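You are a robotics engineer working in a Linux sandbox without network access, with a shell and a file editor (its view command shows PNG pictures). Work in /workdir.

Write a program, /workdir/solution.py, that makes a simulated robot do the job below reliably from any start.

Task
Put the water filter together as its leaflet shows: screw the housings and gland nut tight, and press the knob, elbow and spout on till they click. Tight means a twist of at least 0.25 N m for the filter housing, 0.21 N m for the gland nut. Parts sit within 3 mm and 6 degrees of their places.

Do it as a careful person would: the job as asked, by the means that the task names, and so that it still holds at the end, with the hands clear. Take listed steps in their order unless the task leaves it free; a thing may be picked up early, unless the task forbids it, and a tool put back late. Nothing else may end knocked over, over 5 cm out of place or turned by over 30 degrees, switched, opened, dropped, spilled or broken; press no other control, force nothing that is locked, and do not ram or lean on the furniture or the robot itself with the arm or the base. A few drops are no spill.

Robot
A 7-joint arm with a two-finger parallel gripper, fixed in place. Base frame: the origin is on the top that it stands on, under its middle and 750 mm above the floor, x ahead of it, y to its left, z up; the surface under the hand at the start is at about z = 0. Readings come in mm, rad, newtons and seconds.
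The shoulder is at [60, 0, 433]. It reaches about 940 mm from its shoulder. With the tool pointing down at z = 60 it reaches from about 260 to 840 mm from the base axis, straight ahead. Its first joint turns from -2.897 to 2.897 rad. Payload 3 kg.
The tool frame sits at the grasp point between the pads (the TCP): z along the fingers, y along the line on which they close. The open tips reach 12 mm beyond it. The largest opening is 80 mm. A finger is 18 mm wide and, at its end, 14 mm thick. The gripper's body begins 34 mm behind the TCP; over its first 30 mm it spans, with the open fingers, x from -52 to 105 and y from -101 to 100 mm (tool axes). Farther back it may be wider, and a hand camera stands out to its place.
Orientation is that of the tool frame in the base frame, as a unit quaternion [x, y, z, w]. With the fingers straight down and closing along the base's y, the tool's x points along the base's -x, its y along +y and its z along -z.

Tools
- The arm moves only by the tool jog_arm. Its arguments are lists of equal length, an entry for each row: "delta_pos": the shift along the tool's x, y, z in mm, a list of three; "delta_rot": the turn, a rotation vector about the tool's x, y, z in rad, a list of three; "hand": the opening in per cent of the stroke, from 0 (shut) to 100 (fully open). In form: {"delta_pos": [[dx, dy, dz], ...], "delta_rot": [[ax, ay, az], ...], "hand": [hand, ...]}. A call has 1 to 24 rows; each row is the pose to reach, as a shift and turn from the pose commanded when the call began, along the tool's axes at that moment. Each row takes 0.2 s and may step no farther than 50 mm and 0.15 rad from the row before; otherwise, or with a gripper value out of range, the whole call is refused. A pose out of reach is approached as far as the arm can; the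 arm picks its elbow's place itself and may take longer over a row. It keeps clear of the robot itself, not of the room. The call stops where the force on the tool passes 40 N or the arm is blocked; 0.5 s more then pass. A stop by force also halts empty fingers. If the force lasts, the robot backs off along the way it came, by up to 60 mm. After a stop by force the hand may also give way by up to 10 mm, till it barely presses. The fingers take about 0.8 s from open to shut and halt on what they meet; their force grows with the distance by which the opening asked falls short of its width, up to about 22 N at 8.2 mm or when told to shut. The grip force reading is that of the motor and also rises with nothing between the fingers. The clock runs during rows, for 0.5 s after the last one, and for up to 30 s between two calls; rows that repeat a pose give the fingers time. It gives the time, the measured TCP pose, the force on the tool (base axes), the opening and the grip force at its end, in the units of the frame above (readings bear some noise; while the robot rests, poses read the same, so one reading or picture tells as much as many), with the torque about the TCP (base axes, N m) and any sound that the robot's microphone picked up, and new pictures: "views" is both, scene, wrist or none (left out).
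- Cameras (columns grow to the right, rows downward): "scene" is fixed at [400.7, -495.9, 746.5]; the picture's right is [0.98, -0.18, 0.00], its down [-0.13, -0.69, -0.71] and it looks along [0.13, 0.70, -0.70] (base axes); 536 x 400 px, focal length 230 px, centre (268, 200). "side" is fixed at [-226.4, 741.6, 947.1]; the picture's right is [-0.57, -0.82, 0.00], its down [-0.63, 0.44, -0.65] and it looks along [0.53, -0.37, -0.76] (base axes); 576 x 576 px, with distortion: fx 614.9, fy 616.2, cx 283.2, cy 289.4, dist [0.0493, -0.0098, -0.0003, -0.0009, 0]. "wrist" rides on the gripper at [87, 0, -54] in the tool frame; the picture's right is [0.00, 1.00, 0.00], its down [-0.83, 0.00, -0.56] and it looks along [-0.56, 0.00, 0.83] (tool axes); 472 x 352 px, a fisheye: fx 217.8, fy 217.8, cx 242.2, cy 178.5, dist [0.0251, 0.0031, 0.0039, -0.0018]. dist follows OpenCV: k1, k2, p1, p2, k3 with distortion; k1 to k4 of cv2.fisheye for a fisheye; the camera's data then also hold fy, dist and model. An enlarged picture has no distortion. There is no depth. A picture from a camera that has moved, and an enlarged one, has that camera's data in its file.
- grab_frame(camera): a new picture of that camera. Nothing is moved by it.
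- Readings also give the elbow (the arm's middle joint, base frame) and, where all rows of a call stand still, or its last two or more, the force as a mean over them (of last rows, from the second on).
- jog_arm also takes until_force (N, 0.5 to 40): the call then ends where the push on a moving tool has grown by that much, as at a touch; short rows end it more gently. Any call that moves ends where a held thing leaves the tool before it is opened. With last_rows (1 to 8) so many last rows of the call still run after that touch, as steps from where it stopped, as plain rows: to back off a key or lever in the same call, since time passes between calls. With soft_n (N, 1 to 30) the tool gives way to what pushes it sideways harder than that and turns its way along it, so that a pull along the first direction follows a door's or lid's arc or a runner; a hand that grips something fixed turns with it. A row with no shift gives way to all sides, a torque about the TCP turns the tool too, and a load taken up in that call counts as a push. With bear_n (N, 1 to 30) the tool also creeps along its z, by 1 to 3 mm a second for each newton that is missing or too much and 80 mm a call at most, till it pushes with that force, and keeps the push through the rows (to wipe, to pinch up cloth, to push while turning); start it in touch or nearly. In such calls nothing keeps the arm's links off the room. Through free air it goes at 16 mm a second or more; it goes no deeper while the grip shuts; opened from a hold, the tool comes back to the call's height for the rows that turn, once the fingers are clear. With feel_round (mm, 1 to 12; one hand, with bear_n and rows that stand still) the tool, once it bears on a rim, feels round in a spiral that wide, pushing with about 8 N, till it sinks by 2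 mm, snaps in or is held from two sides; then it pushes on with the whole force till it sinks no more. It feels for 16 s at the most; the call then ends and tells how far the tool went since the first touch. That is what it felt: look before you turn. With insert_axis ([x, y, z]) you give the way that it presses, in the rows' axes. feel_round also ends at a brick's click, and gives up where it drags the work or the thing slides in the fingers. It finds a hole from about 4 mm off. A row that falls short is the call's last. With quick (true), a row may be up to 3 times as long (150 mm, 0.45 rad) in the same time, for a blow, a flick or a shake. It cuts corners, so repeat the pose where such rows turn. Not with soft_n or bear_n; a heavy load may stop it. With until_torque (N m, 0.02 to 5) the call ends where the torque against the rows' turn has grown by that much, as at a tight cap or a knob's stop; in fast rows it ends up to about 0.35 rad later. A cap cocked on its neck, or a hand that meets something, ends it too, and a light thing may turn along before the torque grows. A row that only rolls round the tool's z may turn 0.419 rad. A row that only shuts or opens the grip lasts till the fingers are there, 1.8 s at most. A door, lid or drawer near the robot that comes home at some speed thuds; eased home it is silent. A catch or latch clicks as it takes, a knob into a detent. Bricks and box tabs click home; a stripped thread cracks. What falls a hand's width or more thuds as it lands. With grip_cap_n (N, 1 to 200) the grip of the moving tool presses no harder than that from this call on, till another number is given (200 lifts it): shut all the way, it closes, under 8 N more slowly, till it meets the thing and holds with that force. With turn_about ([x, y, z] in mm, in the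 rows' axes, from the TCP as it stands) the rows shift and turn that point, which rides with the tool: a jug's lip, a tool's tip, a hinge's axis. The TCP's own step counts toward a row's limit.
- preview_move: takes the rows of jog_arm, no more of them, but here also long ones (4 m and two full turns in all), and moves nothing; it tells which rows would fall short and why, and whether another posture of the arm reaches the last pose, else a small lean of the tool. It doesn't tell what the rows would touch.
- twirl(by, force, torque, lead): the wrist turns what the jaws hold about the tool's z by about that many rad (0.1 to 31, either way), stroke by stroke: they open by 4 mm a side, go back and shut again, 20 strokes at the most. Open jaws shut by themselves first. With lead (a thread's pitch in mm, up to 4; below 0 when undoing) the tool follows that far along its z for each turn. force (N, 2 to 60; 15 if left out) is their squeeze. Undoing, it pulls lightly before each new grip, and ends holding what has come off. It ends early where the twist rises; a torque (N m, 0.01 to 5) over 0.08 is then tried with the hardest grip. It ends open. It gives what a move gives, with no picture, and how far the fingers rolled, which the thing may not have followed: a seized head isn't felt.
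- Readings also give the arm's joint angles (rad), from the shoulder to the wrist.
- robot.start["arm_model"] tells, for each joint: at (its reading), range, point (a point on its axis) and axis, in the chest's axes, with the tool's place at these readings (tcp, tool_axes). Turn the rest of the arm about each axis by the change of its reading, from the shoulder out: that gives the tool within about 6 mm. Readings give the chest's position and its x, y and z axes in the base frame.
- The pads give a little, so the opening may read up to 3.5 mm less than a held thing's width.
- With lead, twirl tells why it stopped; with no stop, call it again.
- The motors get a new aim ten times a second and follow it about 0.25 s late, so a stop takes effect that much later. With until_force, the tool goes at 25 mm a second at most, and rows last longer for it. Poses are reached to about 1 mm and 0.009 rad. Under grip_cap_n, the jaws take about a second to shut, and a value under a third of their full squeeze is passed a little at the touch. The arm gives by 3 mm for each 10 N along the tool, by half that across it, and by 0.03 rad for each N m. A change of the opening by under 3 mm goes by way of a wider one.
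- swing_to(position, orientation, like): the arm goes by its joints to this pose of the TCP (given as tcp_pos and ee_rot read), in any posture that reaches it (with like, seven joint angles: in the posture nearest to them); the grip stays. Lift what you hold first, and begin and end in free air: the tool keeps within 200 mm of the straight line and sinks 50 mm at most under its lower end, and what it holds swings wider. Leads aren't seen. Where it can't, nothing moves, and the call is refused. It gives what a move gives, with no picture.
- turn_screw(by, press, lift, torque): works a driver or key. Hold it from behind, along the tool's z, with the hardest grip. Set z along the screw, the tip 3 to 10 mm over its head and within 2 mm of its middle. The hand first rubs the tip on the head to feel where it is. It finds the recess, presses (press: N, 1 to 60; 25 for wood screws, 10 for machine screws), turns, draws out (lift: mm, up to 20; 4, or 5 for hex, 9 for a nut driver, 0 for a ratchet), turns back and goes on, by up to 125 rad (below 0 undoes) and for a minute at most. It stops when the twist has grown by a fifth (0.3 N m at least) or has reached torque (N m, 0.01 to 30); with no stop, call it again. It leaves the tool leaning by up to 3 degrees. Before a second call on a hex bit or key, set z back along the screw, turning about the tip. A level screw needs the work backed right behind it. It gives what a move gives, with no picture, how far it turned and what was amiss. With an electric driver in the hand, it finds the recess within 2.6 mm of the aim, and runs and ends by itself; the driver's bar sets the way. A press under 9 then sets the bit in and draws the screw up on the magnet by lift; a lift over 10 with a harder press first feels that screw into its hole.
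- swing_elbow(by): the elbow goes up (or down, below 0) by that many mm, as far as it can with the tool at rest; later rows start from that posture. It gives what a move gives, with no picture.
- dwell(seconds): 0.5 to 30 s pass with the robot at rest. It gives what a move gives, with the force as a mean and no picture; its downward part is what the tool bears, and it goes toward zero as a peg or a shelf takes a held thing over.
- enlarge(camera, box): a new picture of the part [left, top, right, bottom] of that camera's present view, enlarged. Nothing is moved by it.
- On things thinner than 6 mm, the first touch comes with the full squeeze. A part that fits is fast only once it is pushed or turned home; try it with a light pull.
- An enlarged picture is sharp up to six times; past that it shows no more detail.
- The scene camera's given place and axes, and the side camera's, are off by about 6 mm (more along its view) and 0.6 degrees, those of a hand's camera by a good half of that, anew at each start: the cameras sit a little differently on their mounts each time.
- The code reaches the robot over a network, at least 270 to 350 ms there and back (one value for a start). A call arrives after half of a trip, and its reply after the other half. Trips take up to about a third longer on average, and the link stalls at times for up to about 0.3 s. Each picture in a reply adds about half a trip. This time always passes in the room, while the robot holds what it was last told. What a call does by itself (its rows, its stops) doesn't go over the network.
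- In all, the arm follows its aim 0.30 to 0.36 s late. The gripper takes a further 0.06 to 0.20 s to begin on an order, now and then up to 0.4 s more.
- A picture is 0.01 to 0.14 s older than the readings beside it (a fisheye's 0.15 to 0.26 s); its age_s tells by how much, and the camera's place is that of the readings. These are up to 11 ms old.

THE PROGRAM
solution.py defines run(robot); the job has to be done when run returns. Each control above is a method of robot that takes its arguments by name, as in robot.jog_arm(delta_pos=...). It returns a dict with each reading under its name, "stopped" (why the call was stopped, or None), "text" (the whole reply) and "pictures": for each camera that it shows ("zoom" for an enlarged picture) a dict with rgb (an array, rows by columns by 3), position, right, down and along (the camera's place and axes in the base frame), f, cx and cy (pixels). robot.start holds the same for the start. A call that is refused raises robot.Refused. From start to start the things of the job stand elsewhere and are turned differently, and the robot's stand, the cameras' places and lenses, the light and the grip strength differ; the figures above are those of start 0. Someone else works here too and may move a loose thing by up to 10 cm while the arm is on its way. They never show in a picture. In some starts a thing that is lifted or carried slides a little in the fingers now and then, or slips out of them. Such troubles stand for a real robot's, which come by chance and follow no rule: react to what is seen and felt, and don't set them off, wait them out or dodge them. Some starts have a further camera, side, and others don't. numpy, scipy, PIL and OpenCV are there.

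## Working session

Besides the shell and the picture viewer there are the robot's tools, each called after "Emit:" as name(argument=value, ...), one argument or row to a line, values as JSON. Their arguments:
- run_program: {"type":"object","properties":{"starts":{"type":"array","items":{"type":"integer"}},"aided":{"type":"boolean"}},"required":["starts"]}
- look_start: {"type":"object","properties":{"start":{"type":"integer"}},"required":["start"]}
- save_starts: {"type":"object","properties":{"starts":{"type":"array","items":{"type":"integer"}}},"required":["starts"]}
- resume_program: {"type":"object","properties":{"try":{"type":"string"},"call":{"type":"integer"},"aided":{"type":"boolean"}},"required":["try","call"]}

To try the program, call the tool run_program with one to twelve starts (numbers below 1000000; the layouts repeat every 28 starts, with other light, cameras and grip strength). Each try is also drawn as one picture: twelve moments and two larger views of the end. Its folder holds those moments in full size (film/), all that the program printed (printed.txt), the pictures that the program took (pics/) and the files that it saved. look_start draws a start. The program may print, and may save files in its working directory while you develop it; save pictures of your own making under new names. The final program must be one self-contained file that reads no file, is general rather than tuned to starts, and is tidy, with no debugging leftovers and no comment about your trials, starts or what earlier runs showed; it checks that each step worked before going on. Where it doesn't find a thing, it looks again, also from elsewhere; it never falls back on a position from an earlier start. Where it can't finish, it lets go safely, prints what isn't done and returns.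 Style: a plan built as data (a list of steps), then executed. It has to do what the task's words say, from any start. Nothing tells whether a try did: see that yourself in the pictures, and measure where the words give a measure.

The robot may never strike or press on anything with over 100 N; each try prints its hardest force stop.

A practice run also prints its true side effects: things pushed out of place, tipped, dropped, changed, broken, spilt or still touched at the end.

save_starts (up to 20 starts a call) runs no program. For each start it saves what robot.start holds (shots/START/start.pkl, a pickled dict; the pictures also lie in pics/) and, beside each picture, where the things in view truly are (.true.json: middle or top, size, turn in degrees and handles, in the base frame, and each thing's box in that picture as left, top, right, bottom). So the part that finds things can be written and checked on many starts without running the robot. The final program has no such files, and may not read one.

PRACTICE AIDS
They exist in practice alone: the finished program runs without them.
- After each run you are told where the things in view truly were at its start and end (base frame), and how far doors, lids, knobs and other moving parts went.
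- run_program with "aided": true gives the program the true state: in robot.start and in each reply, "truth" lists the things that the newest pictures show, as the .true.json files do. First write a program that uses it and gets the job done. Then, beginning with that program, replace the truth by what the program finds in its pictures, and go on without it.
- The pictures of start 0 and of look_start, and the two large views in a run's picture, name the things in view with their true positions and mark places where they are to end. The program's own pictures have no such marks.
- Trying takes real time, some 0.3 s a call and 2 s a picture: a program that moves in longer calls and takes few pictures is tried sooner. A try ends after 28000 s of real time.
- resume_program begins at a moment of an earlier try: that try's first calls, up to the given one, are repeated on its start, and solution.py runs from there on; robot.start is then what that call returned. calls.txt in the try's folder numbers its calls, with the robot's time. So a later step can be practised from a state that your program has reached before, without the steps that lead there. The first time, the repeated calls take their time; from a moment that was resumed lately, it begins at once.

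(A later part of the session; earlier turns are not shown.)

```bash
cd /workdir && cat src/70_grips* src/90_plan*
```

```text
# ---------------------------------------------------------------- choosing grips

ROOM_TO_OPEN = 13.0       # by how much the fingers open wider than the part
LIFT, HOVER = 75.0, 19.0


@dataclass
class Seat:
    """Where a part goes on the base or the board."""
    on: str
    pose: np.ndarray
    let_go: float = 0.0   # how far above that the fingers leave it
    entry: float = 0.0    # how far above that again it may first touch,
    rim: float = 0.0      # and meets the last rim that it has to pass


STANDS = {ELBOW: Seat("board", shift(*ELBOW_HOLDER, 10), 0, 16, 16), SPOUT: Seat("board", shift(*SPOUT_HOLDER, 10), 0, 34, 34)}
ON_THE_TABLE = Seat("", np.eye(4))


@dataclass
class Goal:
    """The poses that would do for a part in the hand, what each costs later on, and the seat that they are for."""
    poses: np.ndarray
    seat: Seat
    extra: np.ndarray = 0.0
    holds: list = None    # where the part's usual holds are not to be used

    @property
    def rise(self):
        return max(self.seat.entry + HOVER, 60)


@dataclass
class Choice:
    cost: float
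    hold: Hold
    pose: np.ndarray      # the part's pose, spun about its axis to suit the hold
    carry: Carry
    goal: Goal


def ways_out(tools, rise, slant=0.0):
    """For tool poses (n, 4, 4): paths upward, square to the line on which the fingers close, or back along the fingers."""
    closing = tools[:, :3, 1]
    direction = unit((1 - slant) * (Z - closing[:, 2:] * closing) - slant * tools[:, :3, 2])
    return shift(direction[:, None] * np.linspace(0, rise, 4)[:, None]) @ tools[:, None]


def workable(tools, rise, solids, width, extra=0.0, slant=0.0):
    """The stations for those tool poses that point down and close nearly level."""
    slope = np.abs(tools[:, 2, 1])
    extra = extra + np.where((slope < 0.6) & (tools[:, 2, 2] < -0.35), 15 * slope, np.inf)
    return stations(ways_out(tools, rise, slant), solids, width + ROOM_TO_OPEN, extra)


def holds_as_it_lies(part, solids):
    """The best holds from above across any piece of the part that lies fairly level."""
    found, pieces = [], part.solids()
    leans = (turn(Y, np.arange(-24, 25, 12) * DEG)[:, None] @ DOWN @ headings(2)).reshape(-1, 4, 4)
    for piece in (piece for piece in pieces if abs(piece.pose[2, 2]) < 0.85):
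        (radius, _, half), others = piece.half, [other for other in pieces if other is not piece]
        places = shift([(x, 0, z) for x in np.arange(-half - 6, half + 7, 2 + half / 15) for z in np.arange(-4, 16, 1.5)])
        tools = (shift(piece.pose[:3, 3]) @ turn(Z, heading(piece.pose[:3, 2])) @ places[:, None] @ leans).reshape(-1, 4, 4)
        axis = apply(inverse(tools), apply(piece.pose, on_axis(*np.arange(-half, half))))
        covered = ((np.abs(axis[..., 0]) < 8) & (np.abs(axis[..., 2] - 2.5) < 7.5)).sum(-1)
        tools, covered = tools[covered > 2], covered[covered > 2]
        fingers = np.concatenate([hand_balls(2 * radius + gap)[len(HAND_BALLS):] for gap in (2, ROOM_TO_OPEN)])
        costs = 30 / covered + np.linalg.norm(tools[:, :3, 3] - part.middle, axis=-1) / 5 + 20 * (1 + tools[:, 2, 2])
        totals = costs + hand_cost(tools, solids, 2 * radius + ROOM_TO_OPEN)
        totals[clearance(apply(tools, fingers[:, :3]), fingers[:, 3], others) < 0] = np.inf
        found += [Hold(inverse(part.pose) @ tools[k], 2 * radius, costs[k]) for k in unlike(tools[:, :3, :3].reshape(-1, 9) * 4, totals, 6)]
    return sorted(found, key=lambda hold: hold.cost)


def loaded_hand(kind, grip, width):
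    """Spheres that fill the hand and the part that it holds, in the tool frame."""
    return np.concatenate([hand_balls(width), np.column_stack([apply(inverse(grip), kind.balls[:, :3]), kind.balls[:, 3]])])


def choose(part, goal, solids, toll, rng):
    """The best way to take the part up and carry it to the goal; None if there is none.
    `toll` gives what it costs to get the empty hand to postures."""
    def tolled(picks):
        return sorted((replace(pick, cost=pick.cost + toll(pick.joints[-1])) for pick in picks), key=lambda pick: pick.cost)

    def options(hold):
        picks = workable(poses @ hold.tool, LIFT, solids, hold.width)
        if not picks and (part.kind not in STANDS or part.pose[2, 2] < 0.7):
            picks = workable(poses @ hold.tool, LIFT, solids, hold.width, 2.0, slant=1.0)
        places = picks and workable(goal.poses @ hold.tool, goal.rise, solids, hold.width, goal.extra)
        pairs = [(pick, place) for pick in tolled(picks)[:80] for place in places[:80]]
        ends = np.reshape([[pick.joints[-1], place.joints[-1]] for pick, place in pairs], (-1, 14))
        costs = hold.cost + travel(ends[:, :7], ends[:, 7:]) + [pick.cost + place.cost for pick, place in pairs]
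        return [(costs[k] + 1.5 * rank, hold, *pairs[k]) for rank, k in enumerate(unlike(ends, costs, 8))]

    poses = part.pose @ (part.kind.spins if goal.holds is None else headings(1))
    untried, queue, best = list(part.kind.holds if goal.holds is None else goal.holds), [], None
    for _ in range(30):
        while untried and untried[0].cost + 7 < min([np.inf if best is None else best.cost] + [option[0] for option in queue]):
            queue = sorted(queue + options(untried.pop(0)), key=lambda option: option[0])
        if not queue or (best and best.cost < queue[0][0] + 2):
            break
        _, hold, pick, place = queue.pop(0)
        family = tolled(stations(pick.poses[None], solids, hold.width + ROOM_TO_OPEN))
        family = [pick] + [replace(other, index=pick.index) for other in family[::len(family) // 24 + 1]]
        carry = carrying(family, place, solids, loaded_hand(part.kind, hold.tool, hold.width), rng)
        if carry and (not best or hold.cost + carry.cost < best.cost):
            best = Choice(hold.cost + carry.cost, hold, poses[pick.index], carry, goal)
    return best


def onward_costs(part, rests, goal, solids):
    """For each pose at which the part could be set down: what it costs to take it from there to the goal."""
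    costs = np.full(len(rests), np.inf)
    for hold in part.kind.holds:
        if costs.min() < hold.cost + 6:
            break
        places = workable(goal.poses @ hold.tool, goal.rise, solids, hold.width, goal.extra)
        for station in places and workable(rests @ hold.tool, LIFT, solids, hold.width):
            costs[station.index] = min(costs[station.index], hold.cost + station.cost + places[0].cost)
    return costs


def choose_strokes(thread, pose, solids, toll, drift=0 * Z):
    """The hold, the station and the angle of the strokes that turn a part best; None if there are none.
    A stroke may also take the part along by `drift`."""
    best = (np.inf, None)
    for span in thread.spans:
        for hold in thread.holds:
            if best[0] > hold.cost + 9 / span + 2:
                tools = shift(np.linspace(drift, 0 * Z, 7)) @ pose @ headings(72)[:, None] @ turn(Z, np.linspace(0, span, 7)) @ hold.tool
                paths = np.concatenate([tools, ways_out(tools[:, -1], LIFT)[:, 1:]], 1)
                for station in stations(paths, solids, hold.width + 9, most=40):
                    cost = hold.cost + 9 / span + station.cost + toll(station.joints[-1])
                    best = min(best, (cost, (hold, station, span)), key=lambda pair: pair[0])
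    return best[1]


# ---------------------------------------------------------------- the plan

@dataclass
class Step:
    text: str
    action: object
    part: str
    kind: Kind
    seat: Seat
    options: dict = field(default_factory=dict)


def on_base(at, foot, rims, let_go=None, facing=0.0):
    """A seat on the base, from the heights of the part's foot: at the end, on the rims on its way, and when it is let go."""
    let_go = let_go or foot
    return Seat("base", shift(*at, foot) @ turn(Z, facing * DEG), let_go - foot, max(rims) - let_go, min(rims) - let_go)


CARTRIDGES = [("white", "pale"), ("black", "black"), ("orange", "orange")]      # from the inlet end

PLAN = (
    [Step("lay it over its boss", Fitter.put_on, f"seal ring {k + 1}", RING, on_base(at, 32, (64, 48.5), 36))
     for k, at in enumerate(BOSSES)]
    + [Step("stand it on its pin", Fitter.put_on, f"{name} cartridge", cartridge(colour), on_base(at, 48.5, (64,)))
       for (name, colour), at in zip(CARTRIDGES, BOSSES)]
    + [Step("screw it tight", Fitter.screw_on, f"filter housing {k + 1}", HOUSING, on_base(at, 35.8, (133.5, 48.5), 45.3),
            {"thread": HOUSING_THREAD}) for k, at in enumerate(BOSSES)]
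    + [Step("stand it in the valve", Fitter.put_on, "valve spindle", SPINDLE, on_base(VALVE, 32, (50.5,))),
       Step("screw it tight", Fitter.screw_on, "gland nut", NUT, on_base(VALVE, 39, (76, 50.5), 43.4), {"thread": NUT_THREAD}),
       Step("press it on", Fitter.press_on, "valve knob", KNOB, on_base(VALVE, 64, (76,))),
       Step("press it in", Fitter.press_on, "inlet elbow", ELBOW, on_base(INLET, 32, (48,), facing=180)),
       Step("press it in", Fitter.press_on, "swivel spout", SPOUT, on_base(OUTLET, 32, (50.5,), facing=-90))])
TRIES = 4


def free_the_hand(fitter):
    """Set down what is held, and lift the hand clear."""
    arm = fitter.arm
    for rest in (fitter.upright, fitter.aside):
        with suppress(Trouble):
            if fitter.held:
                fitter.set_down(rest(fitter.held))
    if fitter.held:
        fitter.held.score = 0.0
        arm.line(up(-fitter.held.pose[2, 3], arm.aim), 2.5, until_force=4)
        fitter.let_go(LIFT)
    if arm.gap < STROKE - 2:
        arm.fingers(arm.gap + ROOM_TO_OPEN)
    arm.rise(max(190 - arm.aim[2, 3], 0))


def carry_out(fitter, step, part):
    """Do a step; after a trouble, look at the base and the board anew and try again."""
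    fitter.shunned.clear()
    for tried in range(1, TRIES + 1):
        try:
            for carrier in (fitter.room.base, fitter.room.board) if tried > 1 else ():
                fitter.scout.track_down(carrier)
            return step.action(fitter, part, step.seat, **step.options)
        except (Trouble, fitter.arm.robot.Refused) as trouble:
            print(f"{step.part}: {trouble}")
            free_the_hand(fitter)
    raise Trouble(f"the {step.part} has been tried {TRIES} times")


def run(robot):
    parts = [Thing(step.part, step.kind) for step in PLAN]
    fitter, done = Fitter(robot, parts), 0
    try:
        fitter.scout.take_stock()
        for step, part in zip(PLAN, parts):
            carry_out(fitter, step, part)
            done += 1
        free_the_hand(fitter)
    except (Trouble, robot.Refused) as trouble:
        print(f"Stopped: {trouble}")
    for step in PLAN[done:]:
        print(f"Not done: {step.part}, {step.text}")
```

```bash
cd /workdir && cat src/80_fitter*
```

```text
# ---------------------------------------------------------------- handling the parts

SLID, UNMOVED = (1e-3, 1e-3, 3, 1e-5, 1e-5, 1e-5), (0.1, 0.1, 0.1, 1e-5, 1e-5, 1e-5)
FEELS = ((0, 3), (0, 4), (4.5, 3), (-4.5, 3))      # searches for a hole: how far aside along the pads, and how wide
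FULL_SQUEEZE = 200
NEW_GRIP, AWKWARD = 10.0, 20.0      # what it costs to set a part down on the way, and from which cost on that is weighed
LAST_RESORT = 80.0                  # what it costs to put it aside without knowing how it will come to lie
SIDESTEPS = np.array([shift(0, side * step, 0) @ turn(Z, angle * DEG)
                      for step in range(8, 38, 3) for angle in (0, 1.5, -1.5, 3, -3) for side in (1, -1)])
MISSES = np.array([np.eye(4), shift(0, 6, 0), shift(0, -6, 0), turn(Z, DEG), turn(Z, -DEG)])      # of a base that is moved


@dataclass
class Thread:
    """A screw joint, and the holds and stroke angles with which it can be turned."""
    length: float
    pitch: float
    tight: float          # N m
    squeeze: float        # N
    holds: list
    spans: tuple


HOUSING_THREAD = Thread(9.5, 3.0, 0.25, 16, holds(54.6, 104, (0,)), (3.0, 1.6, 0.8))
NUT_THREAD = Thread(4.4, 1.45, 0.21, 32, holds(30.6, 12, (0, 12, 20, 28, 36)), (1.0, 0.7, 0.45, 0.25))


class Fitter:
    """Takes parts up and puts them on. `grip` is the tool's pose in the frame of the part that it holds."""

    def __init__(self, robot, parts):
        self.arm, self.room = Arm(robot), Room(parts)
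        self.scout = Scout(self.arm, self.room)
        self.held = self.grip = self.width = self.taken_at = None
        self.shunned = []     # postures from which the present step has gone wrong

    def toll(self, joints):
        """What it costs to bring the empty hand to a posture."""
        return 0.4 * travel(joints, self.arm.joints) + 6 * sum(travel(joints, other) < 0.7 for other in self.shunned)

    def goal(self, part, seat):
        carrier = getattr(self.room, seat.on)
        return Goal(up(seat.let_go, carrier.pose @ seat.pose @ part.kind.spins), seat)

    def on_the_table(self, part, rests):
        """The part in any of the resting poses, at the clearest places on the board or where parts have stood."""
        room = self.room
        spots = [spot for spot in room.spots if np.linalg.norm(spot - room.base.middle) < 350]
        spots = np.array(spots + list(apply(room.board.pose, BOARD_SPOTS)))
        space = gaps(spots[:, None] + 20 * Z, np.zeros(1), room.in_sight(part, room.board), 130).min(-1)
        merit = space - np.abs(np.linalg.norm(spots - SHOULDER * (1, 1, 0), axis=-1) - 450) / 4
        spots = spots[unlike(spots / 60, -merit + 1000 * (space < part.kind.size), 3)]
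        centred = shift(-apply(rests, part.kind.middle) * (1, 1, 0)) @ rests
        poses = (shift(spots)[:, None] @ centred).reshape(-1, 4, 4)
        free = clearance(apply(poses, part.kind.balls[:, :3]), part.kind.balls[:, 3], room.in_sight(part)) > -1
        return Goal(poses[free], ON_THE_TABLE)

    def upright(self, part):
        """Where the part can be stood upright."""
        if part.kind in STANDS:
            return Goal(self.room.board.pose @ STANDS[part.kind].pose @ headings(24), STANDS[part.kind])
        return self.on_the_table(part, headings(12))

    def lying(self, part):
        rests = part.kind.rests[part.kind.rests[:, 2, 2] < 0.5]
        return self.on_the_table(part, rests @ turn(Z, part.kind.symmetric * math.pi / 2))

    def aside(self, part):
        """Anywhere in the open, the same way up as now."""
        return self.on_the_table(part, headings(12) @ part.kind.grounded(part.pose))

    def prepare(self, part, seat):
        """How to take the part up, and where to: its seat, or first a place where it can be gripped better."""
        goals, solids = [self.goal(part, seat)], self.room.obstacles(part)
        choices = [choose(part, goals[0], solids, self.toll, self.scout.rng)]

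        def onward(rest):
            return np.min([onward_costs(part, rest.poses, goal, solids) for goal in goals], axis=0)

        for stage in [self.upright] * (1 + (part.kind in STANDS)) + [self.lying] * int(part.pose[2, 2] < 0.7):
            if any(choice and choice.cost < AWKWARD + NEW_GRIP * len(goals) for choice in choices):
                break
            rest = stage(part)
            goals.append(replace(rest, extra=NEW_GRIP + onward(rest)))
            choices.append(choose(part, goals[-1], solids, self.toll, self.scout.rng))
        if not any(choice and choice.cost < LAST_RESORT + AWKWARD for choice in choices):
            rest = self.aside(part)
            rest = replace(rest, extra=LAST_RESORT + np.minimum(onward(rest), LAST_RESORT) / 4, holds=holds_as_it_lies(part, solids))
            choices.append(choose(part, rest, solids, self.toll, self.scout.rng))
        if not any(choices):
            part.score = 0.0
            raise Trouble(f"the hand cannot get at the {part.name}")
        return min(filter(None, choices), key=lambda choice: choice.cost)

    def take(self, part, seat):
        """Find the part, grip it and lift it; returns the choice that was made for it."""
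        arm, scout = self.arm, self.scout
        for _ in range(6):
            scout.find(part)
            choice = self.prepare(part, seat)
            part.pose, part.on, hold, pick = choice.pose, None, choice.hold, choice.carry.pick
            arm.fingers(hold.width + ROOM_TO_OPEN)
            scout.go(pick.joints[-1])
            arm.jog([arm.aim])
            views = [scout.look(part.middle, 100)]
            if not scout.blind_to(part, views[0]) and not scout.confirm(part, views):
                continue
            way = part.pose @ inverse(choice.pose) @ pick.poses
            if apart(way[0], pick.poses[0], 40) > 5:
                continue
            if arm.line(way[-1]) and self.reach(way[0]):
                views.append(scout.look(part.middle, 20 + part.kind.size))
                in_place = scout.blind_to(part, views[1]) or scout.confirm(part, views)
                if in_place and apart(part.pose @ hold.tool, way[0], 20) < 3 and self.close_on(part, hold):
                    if self.move(stride(arm.aim, way[1], 5), until_force=12) and self.move(stride(way[1], way[-1], 15)):
                        return choice
                    self.move(stride(arm.aim, way[0], 4), until_force=4)
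            self.held, part.score = None, 0.0
            self.shunned.append(pick.joints[-1])
            arm.fingers(hold.width + ROOM_TO_OPEN)
            arm.line(way[-1], 12)
        raise Trouble(f"the {part.name} could not be gripped")

    def reach(self, tool):
        """Bring the open fingers down round a part; it will do if their tips touch just short of the pose."""
        arm = self.arm
        return arm.line(tool, 5, until_force=5) or (apart(arm.pose, tool) < 3 and arm.line(up(0.6, arm.pose)))

    def close_on(self, part, hold):
        """Shut the fingers, which centre the part between them; tells whether they hold it."""
        self.arm.jog([self.arm.aim], [0], grip_cap_n=FULL_SQUEEZE)
        if not -4.5 < self.arm.gap - hold.width < 2:
            return False
        off = inverse(self.arm.pose) @ part.pose @ hold.tool
        self.grip = hold.tool @ inverse(shift(off[:3, 3] * (1, 0, 1)) @ turn(Y, rotvec(off)[1]))
        self.held, self.width, self.taken_at = part, hold.width, self.arm.pose
        return True

    def move(self, rows, **options):
        """Jog with a part in the fingers; tells whether all rows were run."""
        arm, part = self.arm, self.held
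        done = arm.jog(rows, **options)
        part.pose = arm.pose @ inverse(self.grip)
        if "left the tool" in arm.stopped or arm.gap < self.width - 5:
            part.pose, part.score, self.held = up(-part.pose[2, 3], part.pose), 0.0, None
            raise Trouble(f"the {part.name} slipped out of the fingers")
        return done

    def plan_carry(self, goal):
        """A carry from the present posture to the goal; None if there is none."""
        arm, solids = self.arm, self.room.obstacles(self.held)
        here, balls = Station(0, arm.pose[None], arm.joints[None], 0.0), loaded_hand(self.held.kind, self.grip, self.width)
        places = workable(goal.poses @ self.grip, goal.rise, solids, self.width, goal.extra)
        ends = np.reshape([place.joints[-1] for place in places], (-1, 7))
        tries = unlike(ends, [place.cost + self.toll(place.joints[-1]) for place in places], 10)
        return next(filter(None, (carrying([here], places[k], solids, balls, self.scout.rng) for k in tries)), None)

    def bring(self, goal, carry):
        """Bring the held part over one of the goal's poses, and return that pose.
        Where the arm cannot go on, it goes back the way that it came and tries another."""
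        arm = self.arm
        for _ in range(3):
            carry = carry or self.plan_carry(goal)
            if not carry:
                break
            rows = [arm.aim] + stride(arm.aim, carry.rows[0]) + list(carry.rows[1:])
            if self.move(rows[1:]):
                return goal.poses[carry.place.index]
            done = apart(np.array(rows), arm.pose).argmin()
            self.move(stride(arm.aim, rows[done]) + rows[:done][::-1])
            self.shunned += [carry.pick.joints[-1], carry.place.joints[-1]]
            carry = None
        raise Trouble(f"the {self.held.name} could not be carried to its place")

    def notice_slide(self, view):
        """See whether the held part has slid between the fingers, along any way that was down since it was taken up."""
        part, tool, others = self.held, self.arm.pose, self.room.in_sight(self.held)

        def merit(pose):
            return score(part.kind, pose, [view], others, ignore=tool[:3, 1])

        unmoved = max(merit(part.pose), merit(fit(part.kind, part.pose, [view], others, UNMOVED, 1.5)))
        once_up = (tool @ inverse(self.taken_at))[:3, 2]
        ways = unit(np.linspace(Z, once_up, 1 + round(between(Z, once_up) / 0.4)))
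        slid = max((fit(part.kind, shift(-depth * way) @ part.pose, [view], others, SLID, 3, aligning(Z, way))
                    for way in ways for depth in range(1, 22, 4)), key=merit)
        if merit(slid) > 1.33 * unmoved + 0.02 and apart(slid, part.pose) > 2:
            part.pose, self.grip = slid, inverse(slid) @ tool

    def sight(self, pose, seat):
        """From just above, see where the seat is and how the part sits in the fingers; returns the part's goal."""
        arm, part = self.arm, self.held
        hover = up(seat.entry + HOVER, pose @ self.grip)
        if not self.move(stride(arm.aim, hover, 12) + [hover], until_force=5):
            self.move([up(8, arm.aim)] * 2)
        view = self.scout.look(part.pose[:3, 3], 150)
        self.notice_slide(view)
        if seat.on:
            carrier = getattr(self.room, seat.on)
            pose = inverse(carrier.pose) @ pose
            self.room.locate(carrier, [view])
            pose = carrier.pose @ pose
        return pose

    def sink(self, tool, force):
        """Go straight down to a little under the height of a tool pose, or till a touch; returns the height left."""
        arm = self.arm
        self.move(stride(arm.aim, up(tool[2, 3] - 2 - arm.aim[2, 3], arm.aim), 2.5), until_force=force)
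        return arm.pose[2, 3] - tool[2, 3]

    def enter(self, tool, seat, radius):
        """Go down, and rub round with a light push on each rim that is met; tells whether the part has got in."""
        arm, height = self.arm, self.sink(tool, 4)
        while height > max(seat.rim - 2.5, 2.8) and not self.clicked():
            self.move([arm.aim] * 3, bear_n=2.5, feel_round=radius, insert_axis=(-arm.aim[2, :3]).round(3).tolist())
            height, before = arm.pose[2, 3] - tool[2, 3], height
            if height > before - 2:
                if "sank" not in arm.stopped:
                    return False
                break
        if height > 2.8 and not self.clicked():
            height = self.sink(tool, 8)
        return height < 2.8 or abs(height - seat.rim) > 2.5 or self.clicked()

    def lower(self, pose, seat):
        """Lower the held part to a pose; where it finds no way in, try again a little aside. Tells whether it is there."""
        arm, tool = self.arm, pose @ self.grip
        self.move(stride(arm.aim, up(seat.entry + 12, tool), 4))
        if not seat.on:
            self.sink(tool, 4)
            return True
        for aside, radius in FEELS:
            over = shift(aside * unit(np.cross(tool[:3, 1], Z))) @ up(arm.aim[2, 3] - tool[2, 3], tool)
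            if apart(over, arm.aim) > 0.5 and not self.move(stride(arm.aim, over, 3), until_force=7):
                break
            if self.enter(tool, seat, radius):
                return True
            self.move([up(5, arm.aim)] * 2)
        return False

    def click(self):
        """Press the held part down till it clicks; tells whether it has."""
        for force in (6, 10, 16, None):
            self.move([self.arm.aim])
            if self.clicked() or not force:
                return self.clicked()
            self.move(stride(self.arm.aim, up(-2 - force / 3, self.arm.aim), 1), until_force=force)

    def clicked(self):
        latch = [sound for sound in self.arm.sounds if any(word in sound for word in ("snap", "click", "pop"))]
        return bool(latch) and "pop" not in latch[-1].split()[-1]

    def let_go(self, rise):
        self.arm.fingers(self.width + ROOM_TO_OPEN)
        self.held = None
        self.arm.rise(rise)

    def set_down(self, goal, carry=None, clicks=False):
        """Carry the held part to the goal, put it on and let go."""
        arm, part, seat = self.arm, self.held, goal.seat
        pose = self.bring(goal, carry)
        for _ in range(2):
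            pose = self.sight(pose, seat)
            arm.sounds.clear()
            if self.lower(pose, seat) and (not clicks or self.click()):
                self.let_go(goal.rise)
                part.pose, part.score, part.on = pose, LIKELY, getattr(self.room, seat.on, None)
                return
            self.move(stride(arm.aim, up(seat.entry + HOVER - part.pose[2, 3] + pose[2, 3], arm.aim), 4))
        raise Trouble(f"the {part.name} would not go on")

    def check(self, part, seat, height=0.0):
        """See that the part sits on its seat, or that much above it."""
        room, scout = self.room, self.scout
        part.on, view = None, scout.look(part.middle, 150)
        scout.locate(room.base, view)
        part.pose = place = up(height, room.base.pose @ seat.pose)

        def sits():
            ends = np.outer((0, 2), part.kind.middle)
            return np.linalg.norm(apply(part.pose, ends) - apply(place, ends), axis=-1).max() < 3

        if not (scout.confirm(part, [view]) and sits() or scout.inspect(part) and sits()):
            raise Trouble(f"the {part.name} does not sit as it should")
        part.pose, part.score, part.on = place, 1.0, room.base

    def deliver(self, part, seat, clicks=False):
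        """Bring a part to its seat, setting it down for a new grip on the way where that is needed."""
        self.make_room(part, seat)
        for _ in range(6):
            choice = self.take(part, seat)
            self.set_down(choice.goal, choice.carry, clicks and choice.goal.seat is seat)
            if choice.goal.seat is seat:
                return
        raise Trouble(f"no grip on the {part.name} suits its seat")

    def put_on(self, part, seat):
        self.deliver(part, seat)
        self.check(part, seat)

    def press_on(self, part, seat):
        self.deliver(part, seat, clicks=True)
        self.scout.locate(self.room.base, self.scout.look(part.middle, 150))
        if not self.clicked():
            raise Trouble(f"the {part.name} came loose again")

    def screw_on(self, part, seat, thread):
        """Put a part on its thread unless it is there, and turn it tight."""
        if part.on is not self.room.base:
            self.deliver(part, seat)
            self.check(part, seat, thread.length)
        self.tighten(part, seat, thread)

    def tighten(self, part, seat, thread):
        """Turn a part clockwise, stroke by stroke, till it is tight."""
        arm, base = self.arm, self.room.base
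        strokes = choose_strokes(thread, base.pose @ seat.pose, self.room.obstacles(part), self.toll)
        if not strokes:
            raise Trouble(f"there is no room to turn the {part.name}")
        hold, station, span = strokes
        begin, opening, twists = inverse(base.pose) @ station.poses[6], hold.width + 9, []
        height = part.pose[2, 3] - seat.pose[2, 3]
        arm.fingers(opening)
        self.scout.go(station.joints[-1])
        self.shunned.append(station.joints[-1])
        if not self.reach(up(height, base.pose @ begin)):
            raise Trouble(f"the fingers met something beside the {part.name}")
        while not is_tight(twists, thread):
            if height < -1.5 * thread.pitch:
                raise Trouble(f"the {part.name} does not get tight")
            tool = up(max(height, 0), base.pose @ begin)
            rows = [arm.aim] + stride(arm.aim, tool) + [tool] * 3
            arm.jog(rows, [opening] * (len(rows) - 1) + [0], grip_cap_n=thread.squeeze)
            if abs(arm.gap - hold.width) > 5:
                raise Trouble(f"the fingers have lost the {part.name}")
            self.give_way()
            turned = self.stroke(up(max(height, 0), base.pose @ begin), (base.pose @ seat.pose)[:3, 3], span, thread, twists)
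            height -= turned * thread.pitch / math.tau
            self.give_way()
            part.pose = up(max(height, 0), base.pose @ seat.pose)
        if height > 1.2 * thread.pitch:
            raise Trouble(f"the {part.name} sticks on its thread")
        part.pose = base.pose @ seat.pose
        arm.fingers(opening)
        arm.rise(LIFT)
        self.scout.locate(base, self.scout.look(part.middle, 150))

    def gets_at(self, part, seat, pose):
        """Whether the hand could put the part on its seat with the base at a pose."""
        room, before = self.room, self.room.base.pose
        room.move(room.base, pose)
        goal, solids = self.goal(part, seat), room.obstacles(part)
        room.move(room.base, before)
        return any(workable(goal.poses @ hold.tool, goal.rise, solids, hold.width) for hold in part.kind.holds)

    def make_room(self, part, seat):
        """Where the hand cannot get at a seat, move the base a little aside, first one end and then the other."""
        room, base = self.room, self.room.base
        housings = [rider for rider in room.riders(base) if rider.kind is HOUSING]

        def helps(pose):
            return (apart(pose, room.home) < 40 and all(self.gets_at(part, seat, close) for close in pose @ MISSES)
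                    and clearance(apply(pose[None], BASE_RIM), 0, room.in_sight(base, *room.riders(base)))[0] > 10)

        if not housings or self.gets_at(part, seat, base.pose):
            return
        goal = next(filter(helps, base.pose @ SIDESTEPS), base.pose)
        for end in np.outer((-185, 185) * 3, X):
            pivot, left = apply(base.pose, -end), apply(inverse(base.pose) @ goal, end)[1]
            if abs(left) > 4:
                housing = max(housings, key=lambda housing: np.linalg.norm(housing.middle - pivot))
                self.swing_base(housing, about(pivot, turn(Z, left / end[0] / 2)))

    def swing_base(self, housing, motion):
        """Take the weight off one end of the base by a housing, and move it. The hand's turn can only tighten the housing."""
        arm, thread = self.arm, replace(HOUSING_THREAD, spans=(0.03 + max(-rotvec(motion)[2], 0),))
        strokes = choose_strokes(thread, housing.pose, self.room.obstacles(housing), self.toll,
                                 apply(motion, housing.middle) - housing.middle)
        if not strokes:
            raise Trouble("there is no room to move the base")
        hold, station, _ = strokes
        arm.fingers(hold.width + 9)
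        self.scout.go(station.joints[-1])
        if self.reach(station.poses[6]):
            arm.jog([arm.aim], [0], grip_cap_n=28)
            for pose in (*up(9, station.poses[[6, 0]]), up(1, station.poses[0])):
                arm.line(pose, 2, rest=1, until_force=25)
        arm.fingers(hold.width + 9)
        arm.rise(LIFT)
        self.scout.track_down(self.room.base)

    def give_way(self):
        """The base is loose: where a gripped part on it pushes the hand aside, it stands a little that way."""
        push, base = self.arm.force * (1, 1, 0), self.room.base
        self.room.move(base, shift(unit(push) * np.clip((np.linalg.norm(push) - 2) / 8, 0, 0.8)) @ base.pose)

    def stroke(self, begin, axis, span, thread, twists):
        """Turn on from a pose; where the twist rises, in small steps with a reading after each. Returns the angle."""
        arm, angle, wary = self.arm, 0.0, 2 * (max(twists[-2:], default=0) > 0.15)
        while angle < span - 0.02 and not is_tight(twists, thread):
            end = min(angle + 0.05, span) if wary else span
            angles = np.linspace(angle, end, math.ceil((end - angle) / 0.075) + 1)[1:]
            rows = up(-0.6 - angles * thread.pitch / math.tau, about(axis, turn(Z, -angles)) @ begin)
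            if wary:
                arm.jog([rows[-1]] * 2)
            done = wary or arm.jog(rows, until_torque=thread.tight + 0.1)
            if not done and "torque" not in arm.stopped:
                return angle + 0.1
            angle = end if done else max(-rotvec(arm.aim @ inverse(begin))[2], angle)
            twists.append(arm.moment[2])
            wary = 3 if not done or twists[-1] > 0.15 else max(wary - 1, 0)
        return angle


def is_tight(twists, thread):
    """Whether the twist is far over the mark, or has been over it time and again while the fingers slip."""
    shares = np.array(twists[-40:]) / thread.tight
    return (shares > 2.4).any() or (shares[-8:] > 1.8).sum() >= 2 or (shares > 1.2).sum() >= 6
```

```bash
cd /workdir && cat src/45_vision* src/60_scout*
```

```text
# ---------------------------------------------------------------- finding things in pictures

@dataclass
class Lens:
    """What all pictures of the hand camera share: its place on the tool and the tone of white."""
    mount: np.ndarray
    white: np.ndarray


class View:
    """An enlarged picture of the hand camera."""

    def __init__(self, picture, lens, gap):
        self.rgb, self.f, self.centre = picture["rgb"], picture["f"], np.array([picture["cx"], picture["cy"]]) - 0.5
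        given = shift(picture["position"])
        given[:3, :3] = Rotation.from_matrix(np.transpose([picture["right"], picture["down"], picture["along"]])).as_matrix()
        self.lens, self.tool = lens, given @ inverse(CAMERA)
        self.hand = [solid.moved(self.tool) for solid in hand_solids(gap)]
        self.develop()

    def develop(self):
        """Work out the tones: brightness, red over green and blue over green, as logarithms."""
        red, green, blue = cv2.split(np.log(cv2.GaussianBlur(self.rgb / self.lens.white, (0, 0), 0.8) + 8))
        brightness = (red + green + blue) / 3
        self.tones = cv2.merge([brightness - np.float32(np.percentile(brightness[::4, ::4], 75)), red - green, blue - green])

    @property
    def pose(self):
        return self.tool @ self.lens.mount

    @property
    def eye(self):
        return self.pose[:3, 3]

    def project(self, points):
        """The pixels of points, and how many mm a pixel spans there."""
        pose = self.pose
        local = (points - pose[:3, 3]) @ pose[:3, :3]
        depth = np.maximum(local[..., 2], 1e-3)
        return local[..., :2] / depth[..., None] * self.f + self.centre, depth / self.f

    def meets(self, ray, heights):
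        """Where a line of sight comes down to each of the heights."""
        return self.eye + ray * ((heights - self.eye[2]) / min(ray[2], -0.1))[..., None]

    def shows(self, points, margin=3):
        pixels = self.project(points)[0]
        return ((pixels > margin) & (pixels < np.array(self.tones.shape[1::-1]) - 1 - margin)).all(-1)

    def read(self, points):
        """The tones at points (..., n, 3)."""
        pixels = self.project(points)[0].astype(np.float32)
        tones = cv2.remap(self.tones, pixels.reshape(-1, *pixels.shape[-2:]), None, cv2.INTER_LINEAR,
                          borderMode=cv2.BORDER_REPLICATE)
        return tones.reshape(points.shape)

    def spots(self, mark):
        """Spots like the mark, as (strength, how well the surroundings suit, direction)."""
        small, around = (likeness(self.tones[::2, ::2], np.float32(COLOURS[name])) for name in (mark.colour, mark.around))
        size = mark.radius * self.f * max(-self.pose[2, 2], 0.5) / self.eye[2] / 2
        for contour in cv2.findContours(np.uint8(small > 0.3), cv2.RETR_LIST, cv2.CHAIN_APPROX_SIMPLE)[0]:
            if 0 < cv2.contourArea(contour, True) < 8 * size ** 2:
                cv2.drawContours(small, [contour], 0, 1.0, -1)
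        contrast = cv2.GaussianBlur(small, (0, 0), 0.6 * size) - cv2.GaussianBlur(small, (0, 0), 1.7 * size)
        peaks = (contrast > 0.06) & (contrast == cv2.dilate(contrast, np.ones((int(size) * 2 + 1,) * 2)))
        around = np.minimum(0.5 + cv2.blur(around, (int(size) * 4 + 15,) * 2), 1)
        return [(contrast[v, u], around[v, u], self.pose[:3, :3] @ [*((np.array([u, v]) * 2 - self.centre) / self.f), 1])
                for v, u in np.argwhere(peaks)]

    def samples(self, outline, poses):
        """An outline at poses (..., 4, 4), in the room's frame."""
        points, normals, facing, border = outline.seen_from(apply(inverse(poses), self.eye))
        return apply(poses, points), normals @ np.swapaxes(poses[..., :3, :3], -1, -2), facing, border

    def colour_match(self, outline, points, normals, border, depth):
        """For each sample: has the picture the right colour inside of it, and another one outside?"""
        inset = normals * np.minimum(outline.inset, depth)[:, None]
        inner, outer = (likeness(self.read(points + side * inset), outline.bounds) for side in (-1, 1))
        return inner - 0.5 * outer * border

    def visible(self, outline, pose, others):
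        points, _, facing, _ = self.samples(outline, pose)
        if not (facing & self.shows(points)).any():
            return facing & False
        own = hidden(apply(inverse(pose), points), apply(inverse(pose), self.eye), outline.solids)
        covered = hidden(points + 3 * unit(self.eye - points), self.eye, others + self.hand, -1.0)
        return facing & self.shows(points) & ~own & ~covered

    def edges(self, points, normals, reach):
        """For each sample the strongest edge near it: how far out along the normal, how strong, and a pixel's size."""
        pixel = self.project(points)[1]
        step, marks = np.maximum(reach / 10, 0.6 * pixel), np.arange(-14, 15)
        tones = self.read(points[:, None] + (step[:, None] * marks)[..., None] * normals[:, None]) * (0.4, 1, 1)
        slope = np.linalg.norm(tones[:, 4:] - tones[:, :-4] + 2 * (tones[:, 3:-1] - tones[:, 1:-3]), axis=-1) / 2
        peak = (slope[:, 1:-1] >= slope[:, :-2]) & (slope[:, 1:-1] >= slope[:, 2:])
        nearness = np.exp(-(step[:, None] * marks[3:-3] / np.maximum(reach, 2 * pixel[:, None])) ** 2)
        best = np.argmax(peak * np.sqrt(slope[:, 1:-1]) * nearness, axis=1)
        before, at, after = (slope[np.arange(len(best)), best + k] for k in range(3))
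        finer = np.clip(0.5 * (before - after) / np.minimum(before - 2 * at + after, -1e-6), -1, 1)
        return (marks[3:-3][best] + finer) * step, at, pixel


def rough_scores(kind, poses, views):
    """How well the colours in the pictures suit the thing at each of the poses."""
    outline, total, count = kind.outline, np.zeros(len(poses)), 8.0
    for view in views:
        points, normals, facing, border = view.samples(outline, poses)
        counted, shown = facing & outline.coloured, view.shows(points)
        total += (view.colour_match(outline, points, normals, border, 8) * counted * shown).sum(-1)
        count += (counted * np.where(shown, 1, 0.25)).sum(-1)
    return total / count


def score(kind, pose, views, others, ignore=np.zeros(3), shade=0.05):
    """How well edges and colours bear out the pose, from 0 to 1. Edges that face along `ignore` do not count,
    and the colours are taken to match by `shade` at least."""
    outline = kind.outline
    edged, counted = 0.0, (len(outline.points) // 16) * (1 - ignore @ ignore) + 3
    matched = [np.zeros(outline.coloured.sum() // 20 + 2)]
    for view in views:
        seen = view.visible(outline, pose, others)
        if seen.any():
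            points, normals, _, border = view.samples(outline, pose)
            offset, strength, pixel = view.edges(points[seen], normals[seen], 1.5)
            weight = 1 - (normals[seen] @ ignore) ** 2
            edged += weight @ (np.minimum(strength / 0.12, 1) * np.exp(-(offset / np.hypot(0.9, 1.2 * pixel)) ** 2))
            counted += weight.sum()
            matched.append(view.colour_match(outline, points, normals, border, 2.5)[seen & outline.coloured])
    return math.sqrt(edged / counted * max(np.concatenate(matched).mean(), shade))


ON_THE_LEVEL = (50, 50, 1e-3, 1e-5, 1e-5, 1)
NEARBY = (4, 4, 1e-3, 1e-5, 1e-5, 0.02)
IN_PLACE = (1, 1, 1e-3, 1e-5, 1e-5, 0.1)
ANY_WAY = (50, 50, 10, 0.4, 0.4, 1)
KNOWN_MOUNT = (1e-3,) * 3 + (1e-6,) * 3
SWELL = 0.3               # by how much an outline may look too wide or too narrow all round


def fit(kind, pose, views, others, slack=ON_THE_LEVEL, reach=6.0, axes=None, mount_slack=KNOWN_MOUNT):
    """Move a pose till the outline lies on the pictures' edges. `slack` tells how far it may shift
    along and turn about the `axes`; with `mount_slack` the camera's mount is set right as well."""
    start, seen = pose, [(view, view.visible(kind.outline, pose, others)) for view in views]
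    seen = [(view, mask) for view, mask in seen if mask.sum() > 4]
    axes = shift(apply(pose, kind.middle)) if axes is None else axes
    prior, moved, R = np.diag(1 / np.square([*slack, *mount_slack, SWELL])), np.zeros(13), axes[:3, :3]
    for span in np.geomspace(reach, 1.0, 6) if seen else ():
        pivot, rows = apply(axes, moved[:3]), []
        for view, mask in seen:
            points, normals = (column[mask] for column in view.samples(kind.outline, pose)[:2])
            offset, strength, pixel = view.edges(points, normals, span)
            camera = view.pose[:3, :3]
            rows.append(np.column_stack([
                normals @ R, np.cross(points - pivot, normals) @ R, -normals @ camera, -np.cross(points - view.eye, normals) @ camera,
                np.ones(len(points)), offset, np.minimum(strength / 0.15, 1), pixel]))
        rows = np.concatenate(rows)
        J, (offset, strength, pixel), step = rows[:, :13], rows[:, 13:].T, np.zeros(13)
        for spread in (1.0, 0.6, 0.4):
            outlier = (offset - J @ step) / np.hypot(spread * span, 0.7 * pixel)
            weight = strength / (1 + outlier ** 2) ** 2 / (0.6 ** 2 + (2 * pixel) ** 2)
            step = np.linalg.solve(J.T * weight @ J + prior, J.T * weight @ offset - prior @ moved)
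        moved[:12] += step[:12]
        pose = shift(R @ step[:3]) @ about(pivot, turn(R @ step[3:6])) @ pose
        views[0].lens.mount = views[0].lens.mount @ shift(step[6:9]) @ turn(step[9:12])
    return shift(pose[:3, 3] - start[:3, 3]) @ about(start[:3, 3], aligning(start[:3, 2], pose[:3, 2])) @ start if kind.symmetric else pose


def sightings(mark, height, views, others, within):
    """The clearest spots like the mark that no other thing accounts for, as (view, direction, weight)."""
    spots = [(*spot, view) for view in views for spot in view.spots(mark)]
    found, places, others = [], [], [solid for solid in others if may_pass_for(solid.colour, mark.colour)]
    for _, weight, ray, view in sorted(spots, key=lambda spot: -spot[0] * spot[1] ** 2):
        place, above = view.meets(ray, np.array([height, height + 10]))
        if len(found) < 24 and within(place) and all(np.linalg.norm(place - other) > 0.4 * mark.radius for other in places):
            places.append(place)
            if not hidden(above, view.eye, others + view.hand, -2.0):
                found.append((view, ray, weight))
    return found


def guesses(kind, views, others, floors, within):
    """Rough poses of the thing, best first; at each place one for every side that it may rest on."""
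    found, centres, radii = [], kind.balls[:, :3], kind.balls[:, 3]
    for mark in kind.marks:
        offsets, rests = apply(kind.rests, mark.points).reshape(-1, 3), np.repeat(kind.rests, len(mark.points), axis=0)
        for view, ray, weight in sightings(mark, offsets[:, 2].max(), views, others, within):
            place = view.meets(ray, np.array(offsets[:, 2].mean()))
            levels = {solid.pose[2, 3] + solid.half[2] for solid in floors if solid.distance(place * (1, 1, 0)) < 40}
            poses = np.concatenate([shift(view.meets(ray, offsets[:, 2] + level) - offsets) @ rests for level in levels])
            poses = poses[np.abs(clearance(apply(poses, centres), radii, floors) + 2) < 6]
            showing = [view] + [other for other in views if other is not view and other.shows(place, 10)]
            for some in (poses[poses[:, 2, 2] > 0.5], poses[poses[:, 2, 2] < 0.5]):
                if len(some):
                    some = some[np.argsort(-rough_scores(kind, some, showing[:2]))[:3]]
                    some = (shift(NUDGES * min(0.3 * mark.radius, 4))[:, None] @ some).reshape(-1, 4, 4)
                    scores = rough_scores(kind, some, showing)
                    found.append((weight * scores.max(), some[scores.argmax()]))
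    distinct = []
    for _, pose in sorted(found, key=lambda pair: -pair[0]):
        if all(np.linalg.norm(apply(pose, kind.middle) - apply(other, kind.middle)) > 12 or pose[:3, 2] @ other[:3, 2] < 0.7
               for other in distinct):
            distinct.append(pose)
    return distinct


NUDGES = np.array([(x, y, 0) for x in (-1, 0, 1) for y in (-1, 0, 1)])


# ---------------------------------------------------------------- getting about and looking

LOOKOUTS = [(-0.55, 0, elbow, 0, wrist, -math.pi) for elbow, wrist in ((2.585, 0.68), (2.55, 0.62), (2.62, 0.75))]
BEARINGS = (-134 * DEG, 100 * DEG)
CLUTTER = box((-2000, 2000), (-2000, 2000), (0, 140))      # where things not yet found may stand
MOUNT_SLACK = (4, 4, 8, 0.008, 0.008, 0.008)
DEMANDS = (0.68, 0.68, 0.66, 0.58, 0.4)      # the score that a small part needs from close by, round by round of a search
SMALL = 26.0


class Scout:
    """Moves the empty hand about and keeps the room's model true to the pictures."""

    def __init__(self, arm, room):
        self.arm, self.room = arm, room
        self.lens = Lens(CAMERA.copy(), np.ones(3, np.float32))
        self.fisheye = arm.robot.start["pictures"]["wrist"]
        self.rng = np.random.default_rng(0)

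    def shoot(self, offset, half):
        """An enlarged picture of a square of the hand camera's view, `offset` pixels off its axis."""
        size = np.array(self.fisheye["rgb"].shape[1::-1])
        u, v = np.clip(np.add(offset, (self.fisheye["cx"], self.fisheye["cy"])), half, size - half)
        reply = self.arm.robot.enlarge(camera="wrist", box=[round(a) for a in (u - half, v - half, u + half, v + half)])
        self.arm.listen(reply)
        return View(reply["pictures"]["zoom"], self.lens, self.arm.gap)

    def look(self, point, radius):
        """An enlarged picture of what is within `radius` of a point."""
        local, f = apply(inverse(self.arm.pose @ self.lens.mount), point), self.fisheye["f"]
        half = np.clip(f * math.atan2(radius, np.linalg.norm(local)), 40, 100)
        return self.shoot(f * between(local, Z) * unit(local[:2]), int(half))

    def swing(self, way):
        for joints in way:
            for leg in legs(self.arm.joints, joints):
                if not self.arm.swing(leg):
                    raise Trouble("the arm was stopped on its way")

    def go(self, joints, extra=()):
        """Take the empty hand to a posture, round the things in the room."""
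        way = route(self.arm.joints, joints, self.room.obstacles() + list(extra), hand_balls(self.arm.opening), self.rng)
        if way is None:
            raise Trouble("there is no clear way for the arm")
        self.swing(way)

    def visit(self, point, distance, spins=np.arange(8) * 45, earlier=()):
        """Aim the camera at a point from above, from another side than in earlier views,
        with the hand over anything that may stand around."""
        tilts = turn(headings(8)[:, :3, 0], np.array([[14], [32]]) * DEG).reshape(-1, 1, 4, 4)
        eyes = (shift(point) @ tilts @ turn(Z, np.array(spins) * DEG) @ shift(0, 0, distance) @ DOWN).reshape(-1, 4, 4)
        around = [solid for solid in self.room.in_sight() if solid.distance(point) > 12]
        extra = 12.0 * hidden(eyes[:, :3, 3], point, around, -8.0)
        for view in earlier:
            extra += 12 * np.exp(-(np.linalg.norm(unit(eyes[:, :3, 3] - point) - unit(view.eye - point), axis=-1) / 0.5) ** 2)
        found = stations((eyes @ inverse(CAMERA))[:, None], self.room.obstacles() + [CLUTTER], self.arm.opening, extra)
        if found:
            self.go(min(found, key=lambda station: station.cost + travel(station.joints[0], self.arm.joints)).joints[0], [CLUTTER])
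            self.arm.jog([self.arm.aim])
        return bool(found)

    def survey(self, number):
        """Pictures of everything in reach, taken on a sweep of the first joint."""
        bearings = np.linspace(*BEARINGS, 10 + number % 2)[::1 if self.arm.joints[0] < np.mean(BEARINGS) else -1]
        postures = [np.array([bearing, *LOOKOUTS[number % 3]]) for bearing in bearings]
        raised = np.array([np.clip(self.arm.joints[0], *BEARINGS), *postures[0][1:]])
        if self.room.base.pose is None:
            self.arm.line(shift(0, 0, max(460 - self.arm.pose[2, 3], 0)) @ self.arm.pose, 45)
            self.swing([raised])
        else:
            self.go(raised, [CLUTTER])
        views = []
        for joints in postures:
            self.swing([joints])
            views += [self.shoot((0, -78), 100), self.shoot((0, 8), 84)]
        return views

    def balance(self, views):
        """Learn the camera's white from the table, the yellowest of the wide, bright surfaces."""
        tones = np.concatenate([view.tones[::8, ::8].reshape(-1, 3) for view in views])
        bright = tones[tones[:, 0] > -0.25]
        _, red, blue = np.median(bright[bright[:, 2] < np.percentile(bright[:, 2], 25)], axis=0) - TABLE_TONE
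        self.lens.white = self.lens.white * np.exp(np.float32((red, 0, blue)) * np.float32(1.05))
        for view in views:
            view.develop()

    def search_base(self, views):
        """Put the base at its most likely place; tells whether there is one.
        The camera's place on the hand is still unsure, so each guess is judged with the place that suits it best."""
        def merit(pose):
            value = score(BASE, fit(BASE, pose, views, STAND, reach=8, mount_slack=MOUNT_SLACK), views, STAND)
            self.lens.mount = CAMERA.copy()
            return value

        poses = [fit(BASE, pose, views, STAND) for pose in guesses(BASE, views, STAND, [TABLE], self.room.in_reach)[:8]]
        merits = [merit(pose) for pose in poses]
        self.room.base.pose = poses[np.argmax(merits)] if max(merits, default=0) > LIKELY else None
        return self.room.base.pose is not None

    def calibrate(self, views):
        """Learn the camera's true place on the hand from the base, seen from several sides."""
        room, base = self.room, self.room.base
        room.search_leaflet(views)
        close, start = [], heading(self.arm.pose[:3, 1]) / DEG
        for spin_by, along, distance in ((0, -110, 250), (90, 110, 330), (180, -110, 330), (270, 110, 250)):
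            point = apply(base.pose, (along, 0, BASE_TOP))
            if self.visit(point, distance, start + spin_by + np.array([-25, 0, 25])):
                close.append(self.look(point, 115))
        for reach, some in ((12, close), (6, close), (4, close + views)):
            base.pose = fit(BASE, base.pose, some or views, STAND, reach=reach, mount_slack=MOUNT_SLACK)
        base.score = score(BASE, base.pose, close or views, STAND)

    def take_stock(self):
        """Find the base, then the board and the parts."""
        room = self.room
        for number in range(3):
            views = self.survey(number)
            self.balance(views)
            if room.base.score < SURE and self.search_base(views):
                self.calibrate(views)
            if room.base.score < SURE:
                room.base.pose, room.walls, self.lens.mount = None, [], CAMERA.copy()
                continue
            if all([room.search(thing, views) for thing in [room.board] + room.parts if thing.pose is None]):
                break
        for thing in (room.base, room.board):
            if thing.pose is None:
                raise Trouble(f"the {thing.name} is nowhere to be seen")
        room.home, room.board.kind = room.base.pose, BOARD
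        for part in room.parts:
            part.score = min(part.score, LIKELY if part.kind.size < SMALL or part.kind is SPOUT else 1.0)
        room.spots = [part.middle * (1, 1, 0) for part in room.parts if part.pose is not None and abs(part.pose[2, 3]) < 3]

    def confirm(self, thing, views):
        """Set a thing's place right from close pictures; tells whether the last of them shows it there.
        A second picture is taken in the hand's shadow, where colours count for little."""
        others = self.room.in_sight(thing)
        pose = fit(thing.kind, thing.pose, views, others, IN_PLACE)
        thing.score = score(thing.kind, pose, views[-1:], others, shade=0.5 if views[1:] else 0.05)
        if thing.score > LIKELY:
            thing.pose, thing.score = pose, 1.0
        return thing.score > LIKELY

    def blind_to(self, thing, view):
        """Whether too little of the thing is in view to judge by."""
        outline = thing.kind.outline
        return view.visible(outline, thing.pose, self.room.in_sight(thing)).sum() < 0.3 * view.samples(outline, thing.pose)[2].sum()

    def views_of(self, place, radius):
        """Pictures from two sides of what is within `radius` of a place."""
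        views = []
        for _ in range(2):
            if self.visit(place, 250 + 0.55 * radius, earlier=views):
                views.append(self.look(place, radius))
        return views

    def inspect(self, part):
        """Search for a part close to its last place; tells whether it is there."""
        room, place, radius = self.room, part.middle, 35 + part.kind.size
        views = self.views_of(place, radius)
        if min(solid.distance(place) for solid in room.board.solids()) < radius / 2:
            room.locate(room.board, views)
        return room.search(part, views, near(place, radius))

    def find(self, part):
        """Make sure of a part whose place is in doubt: look where it was, then around there, then everywhere.
        What does not look right from close by is passed over, unless nothing better turns up."""
        if part.score > SURE:
            return
        last, decoys, seen = None if part.pose is None else part.middle, [], [(0.0, None)]

        def examine():
            decoys.append(part.middle)
            seen.append((min(part.score, LIKELY), part.pose))
            self.inspect(part)
            seen.append((part.score, part.pose))
            seen.sort(key=lambda pair: -pair[0])

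        for number in range(0 if last is not None else 2, len(DEMANDS)):
            demand = min(DEMANDS[number], 1.0 if part.kind.size < SMALL else SURE)
            if number == 0:
                examine()
            else:
                views, within = (self.views_of(last, 200), near(last, 200)) if number == 1 else (self.survey(number), None)
                for _ in range(3):
                    if seen[0][0] <= demand and self.room.search(part, views, within, decoys):
                        examine()
            if seen[0][0] > demand:
                part.pose, part.score = seen[0][1], 1.0
                return
        part.pose, part.score = None, 0.0
        raise Trouble(f"the {part.name} is nowhere to be seen")

    def track_down(self, carrier):
        """Find the base or the board anew, though it may have been moved."""
        self.room.locate(carrier, self.views_of(carrier.middle, 220), widely=True)

    def locate(self, carrier, view):
        """Set right the pose of the base or the board from a picture, and go in search of it if it is not there."""
        self.room.locate(carrier, [view])
        if carrier.score < LOST:
            self.track_down(carrier)


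def near(place, radius):
    return lambda point: np.linalg.norm((point - place)[:2]) < 1.15 * radius
```

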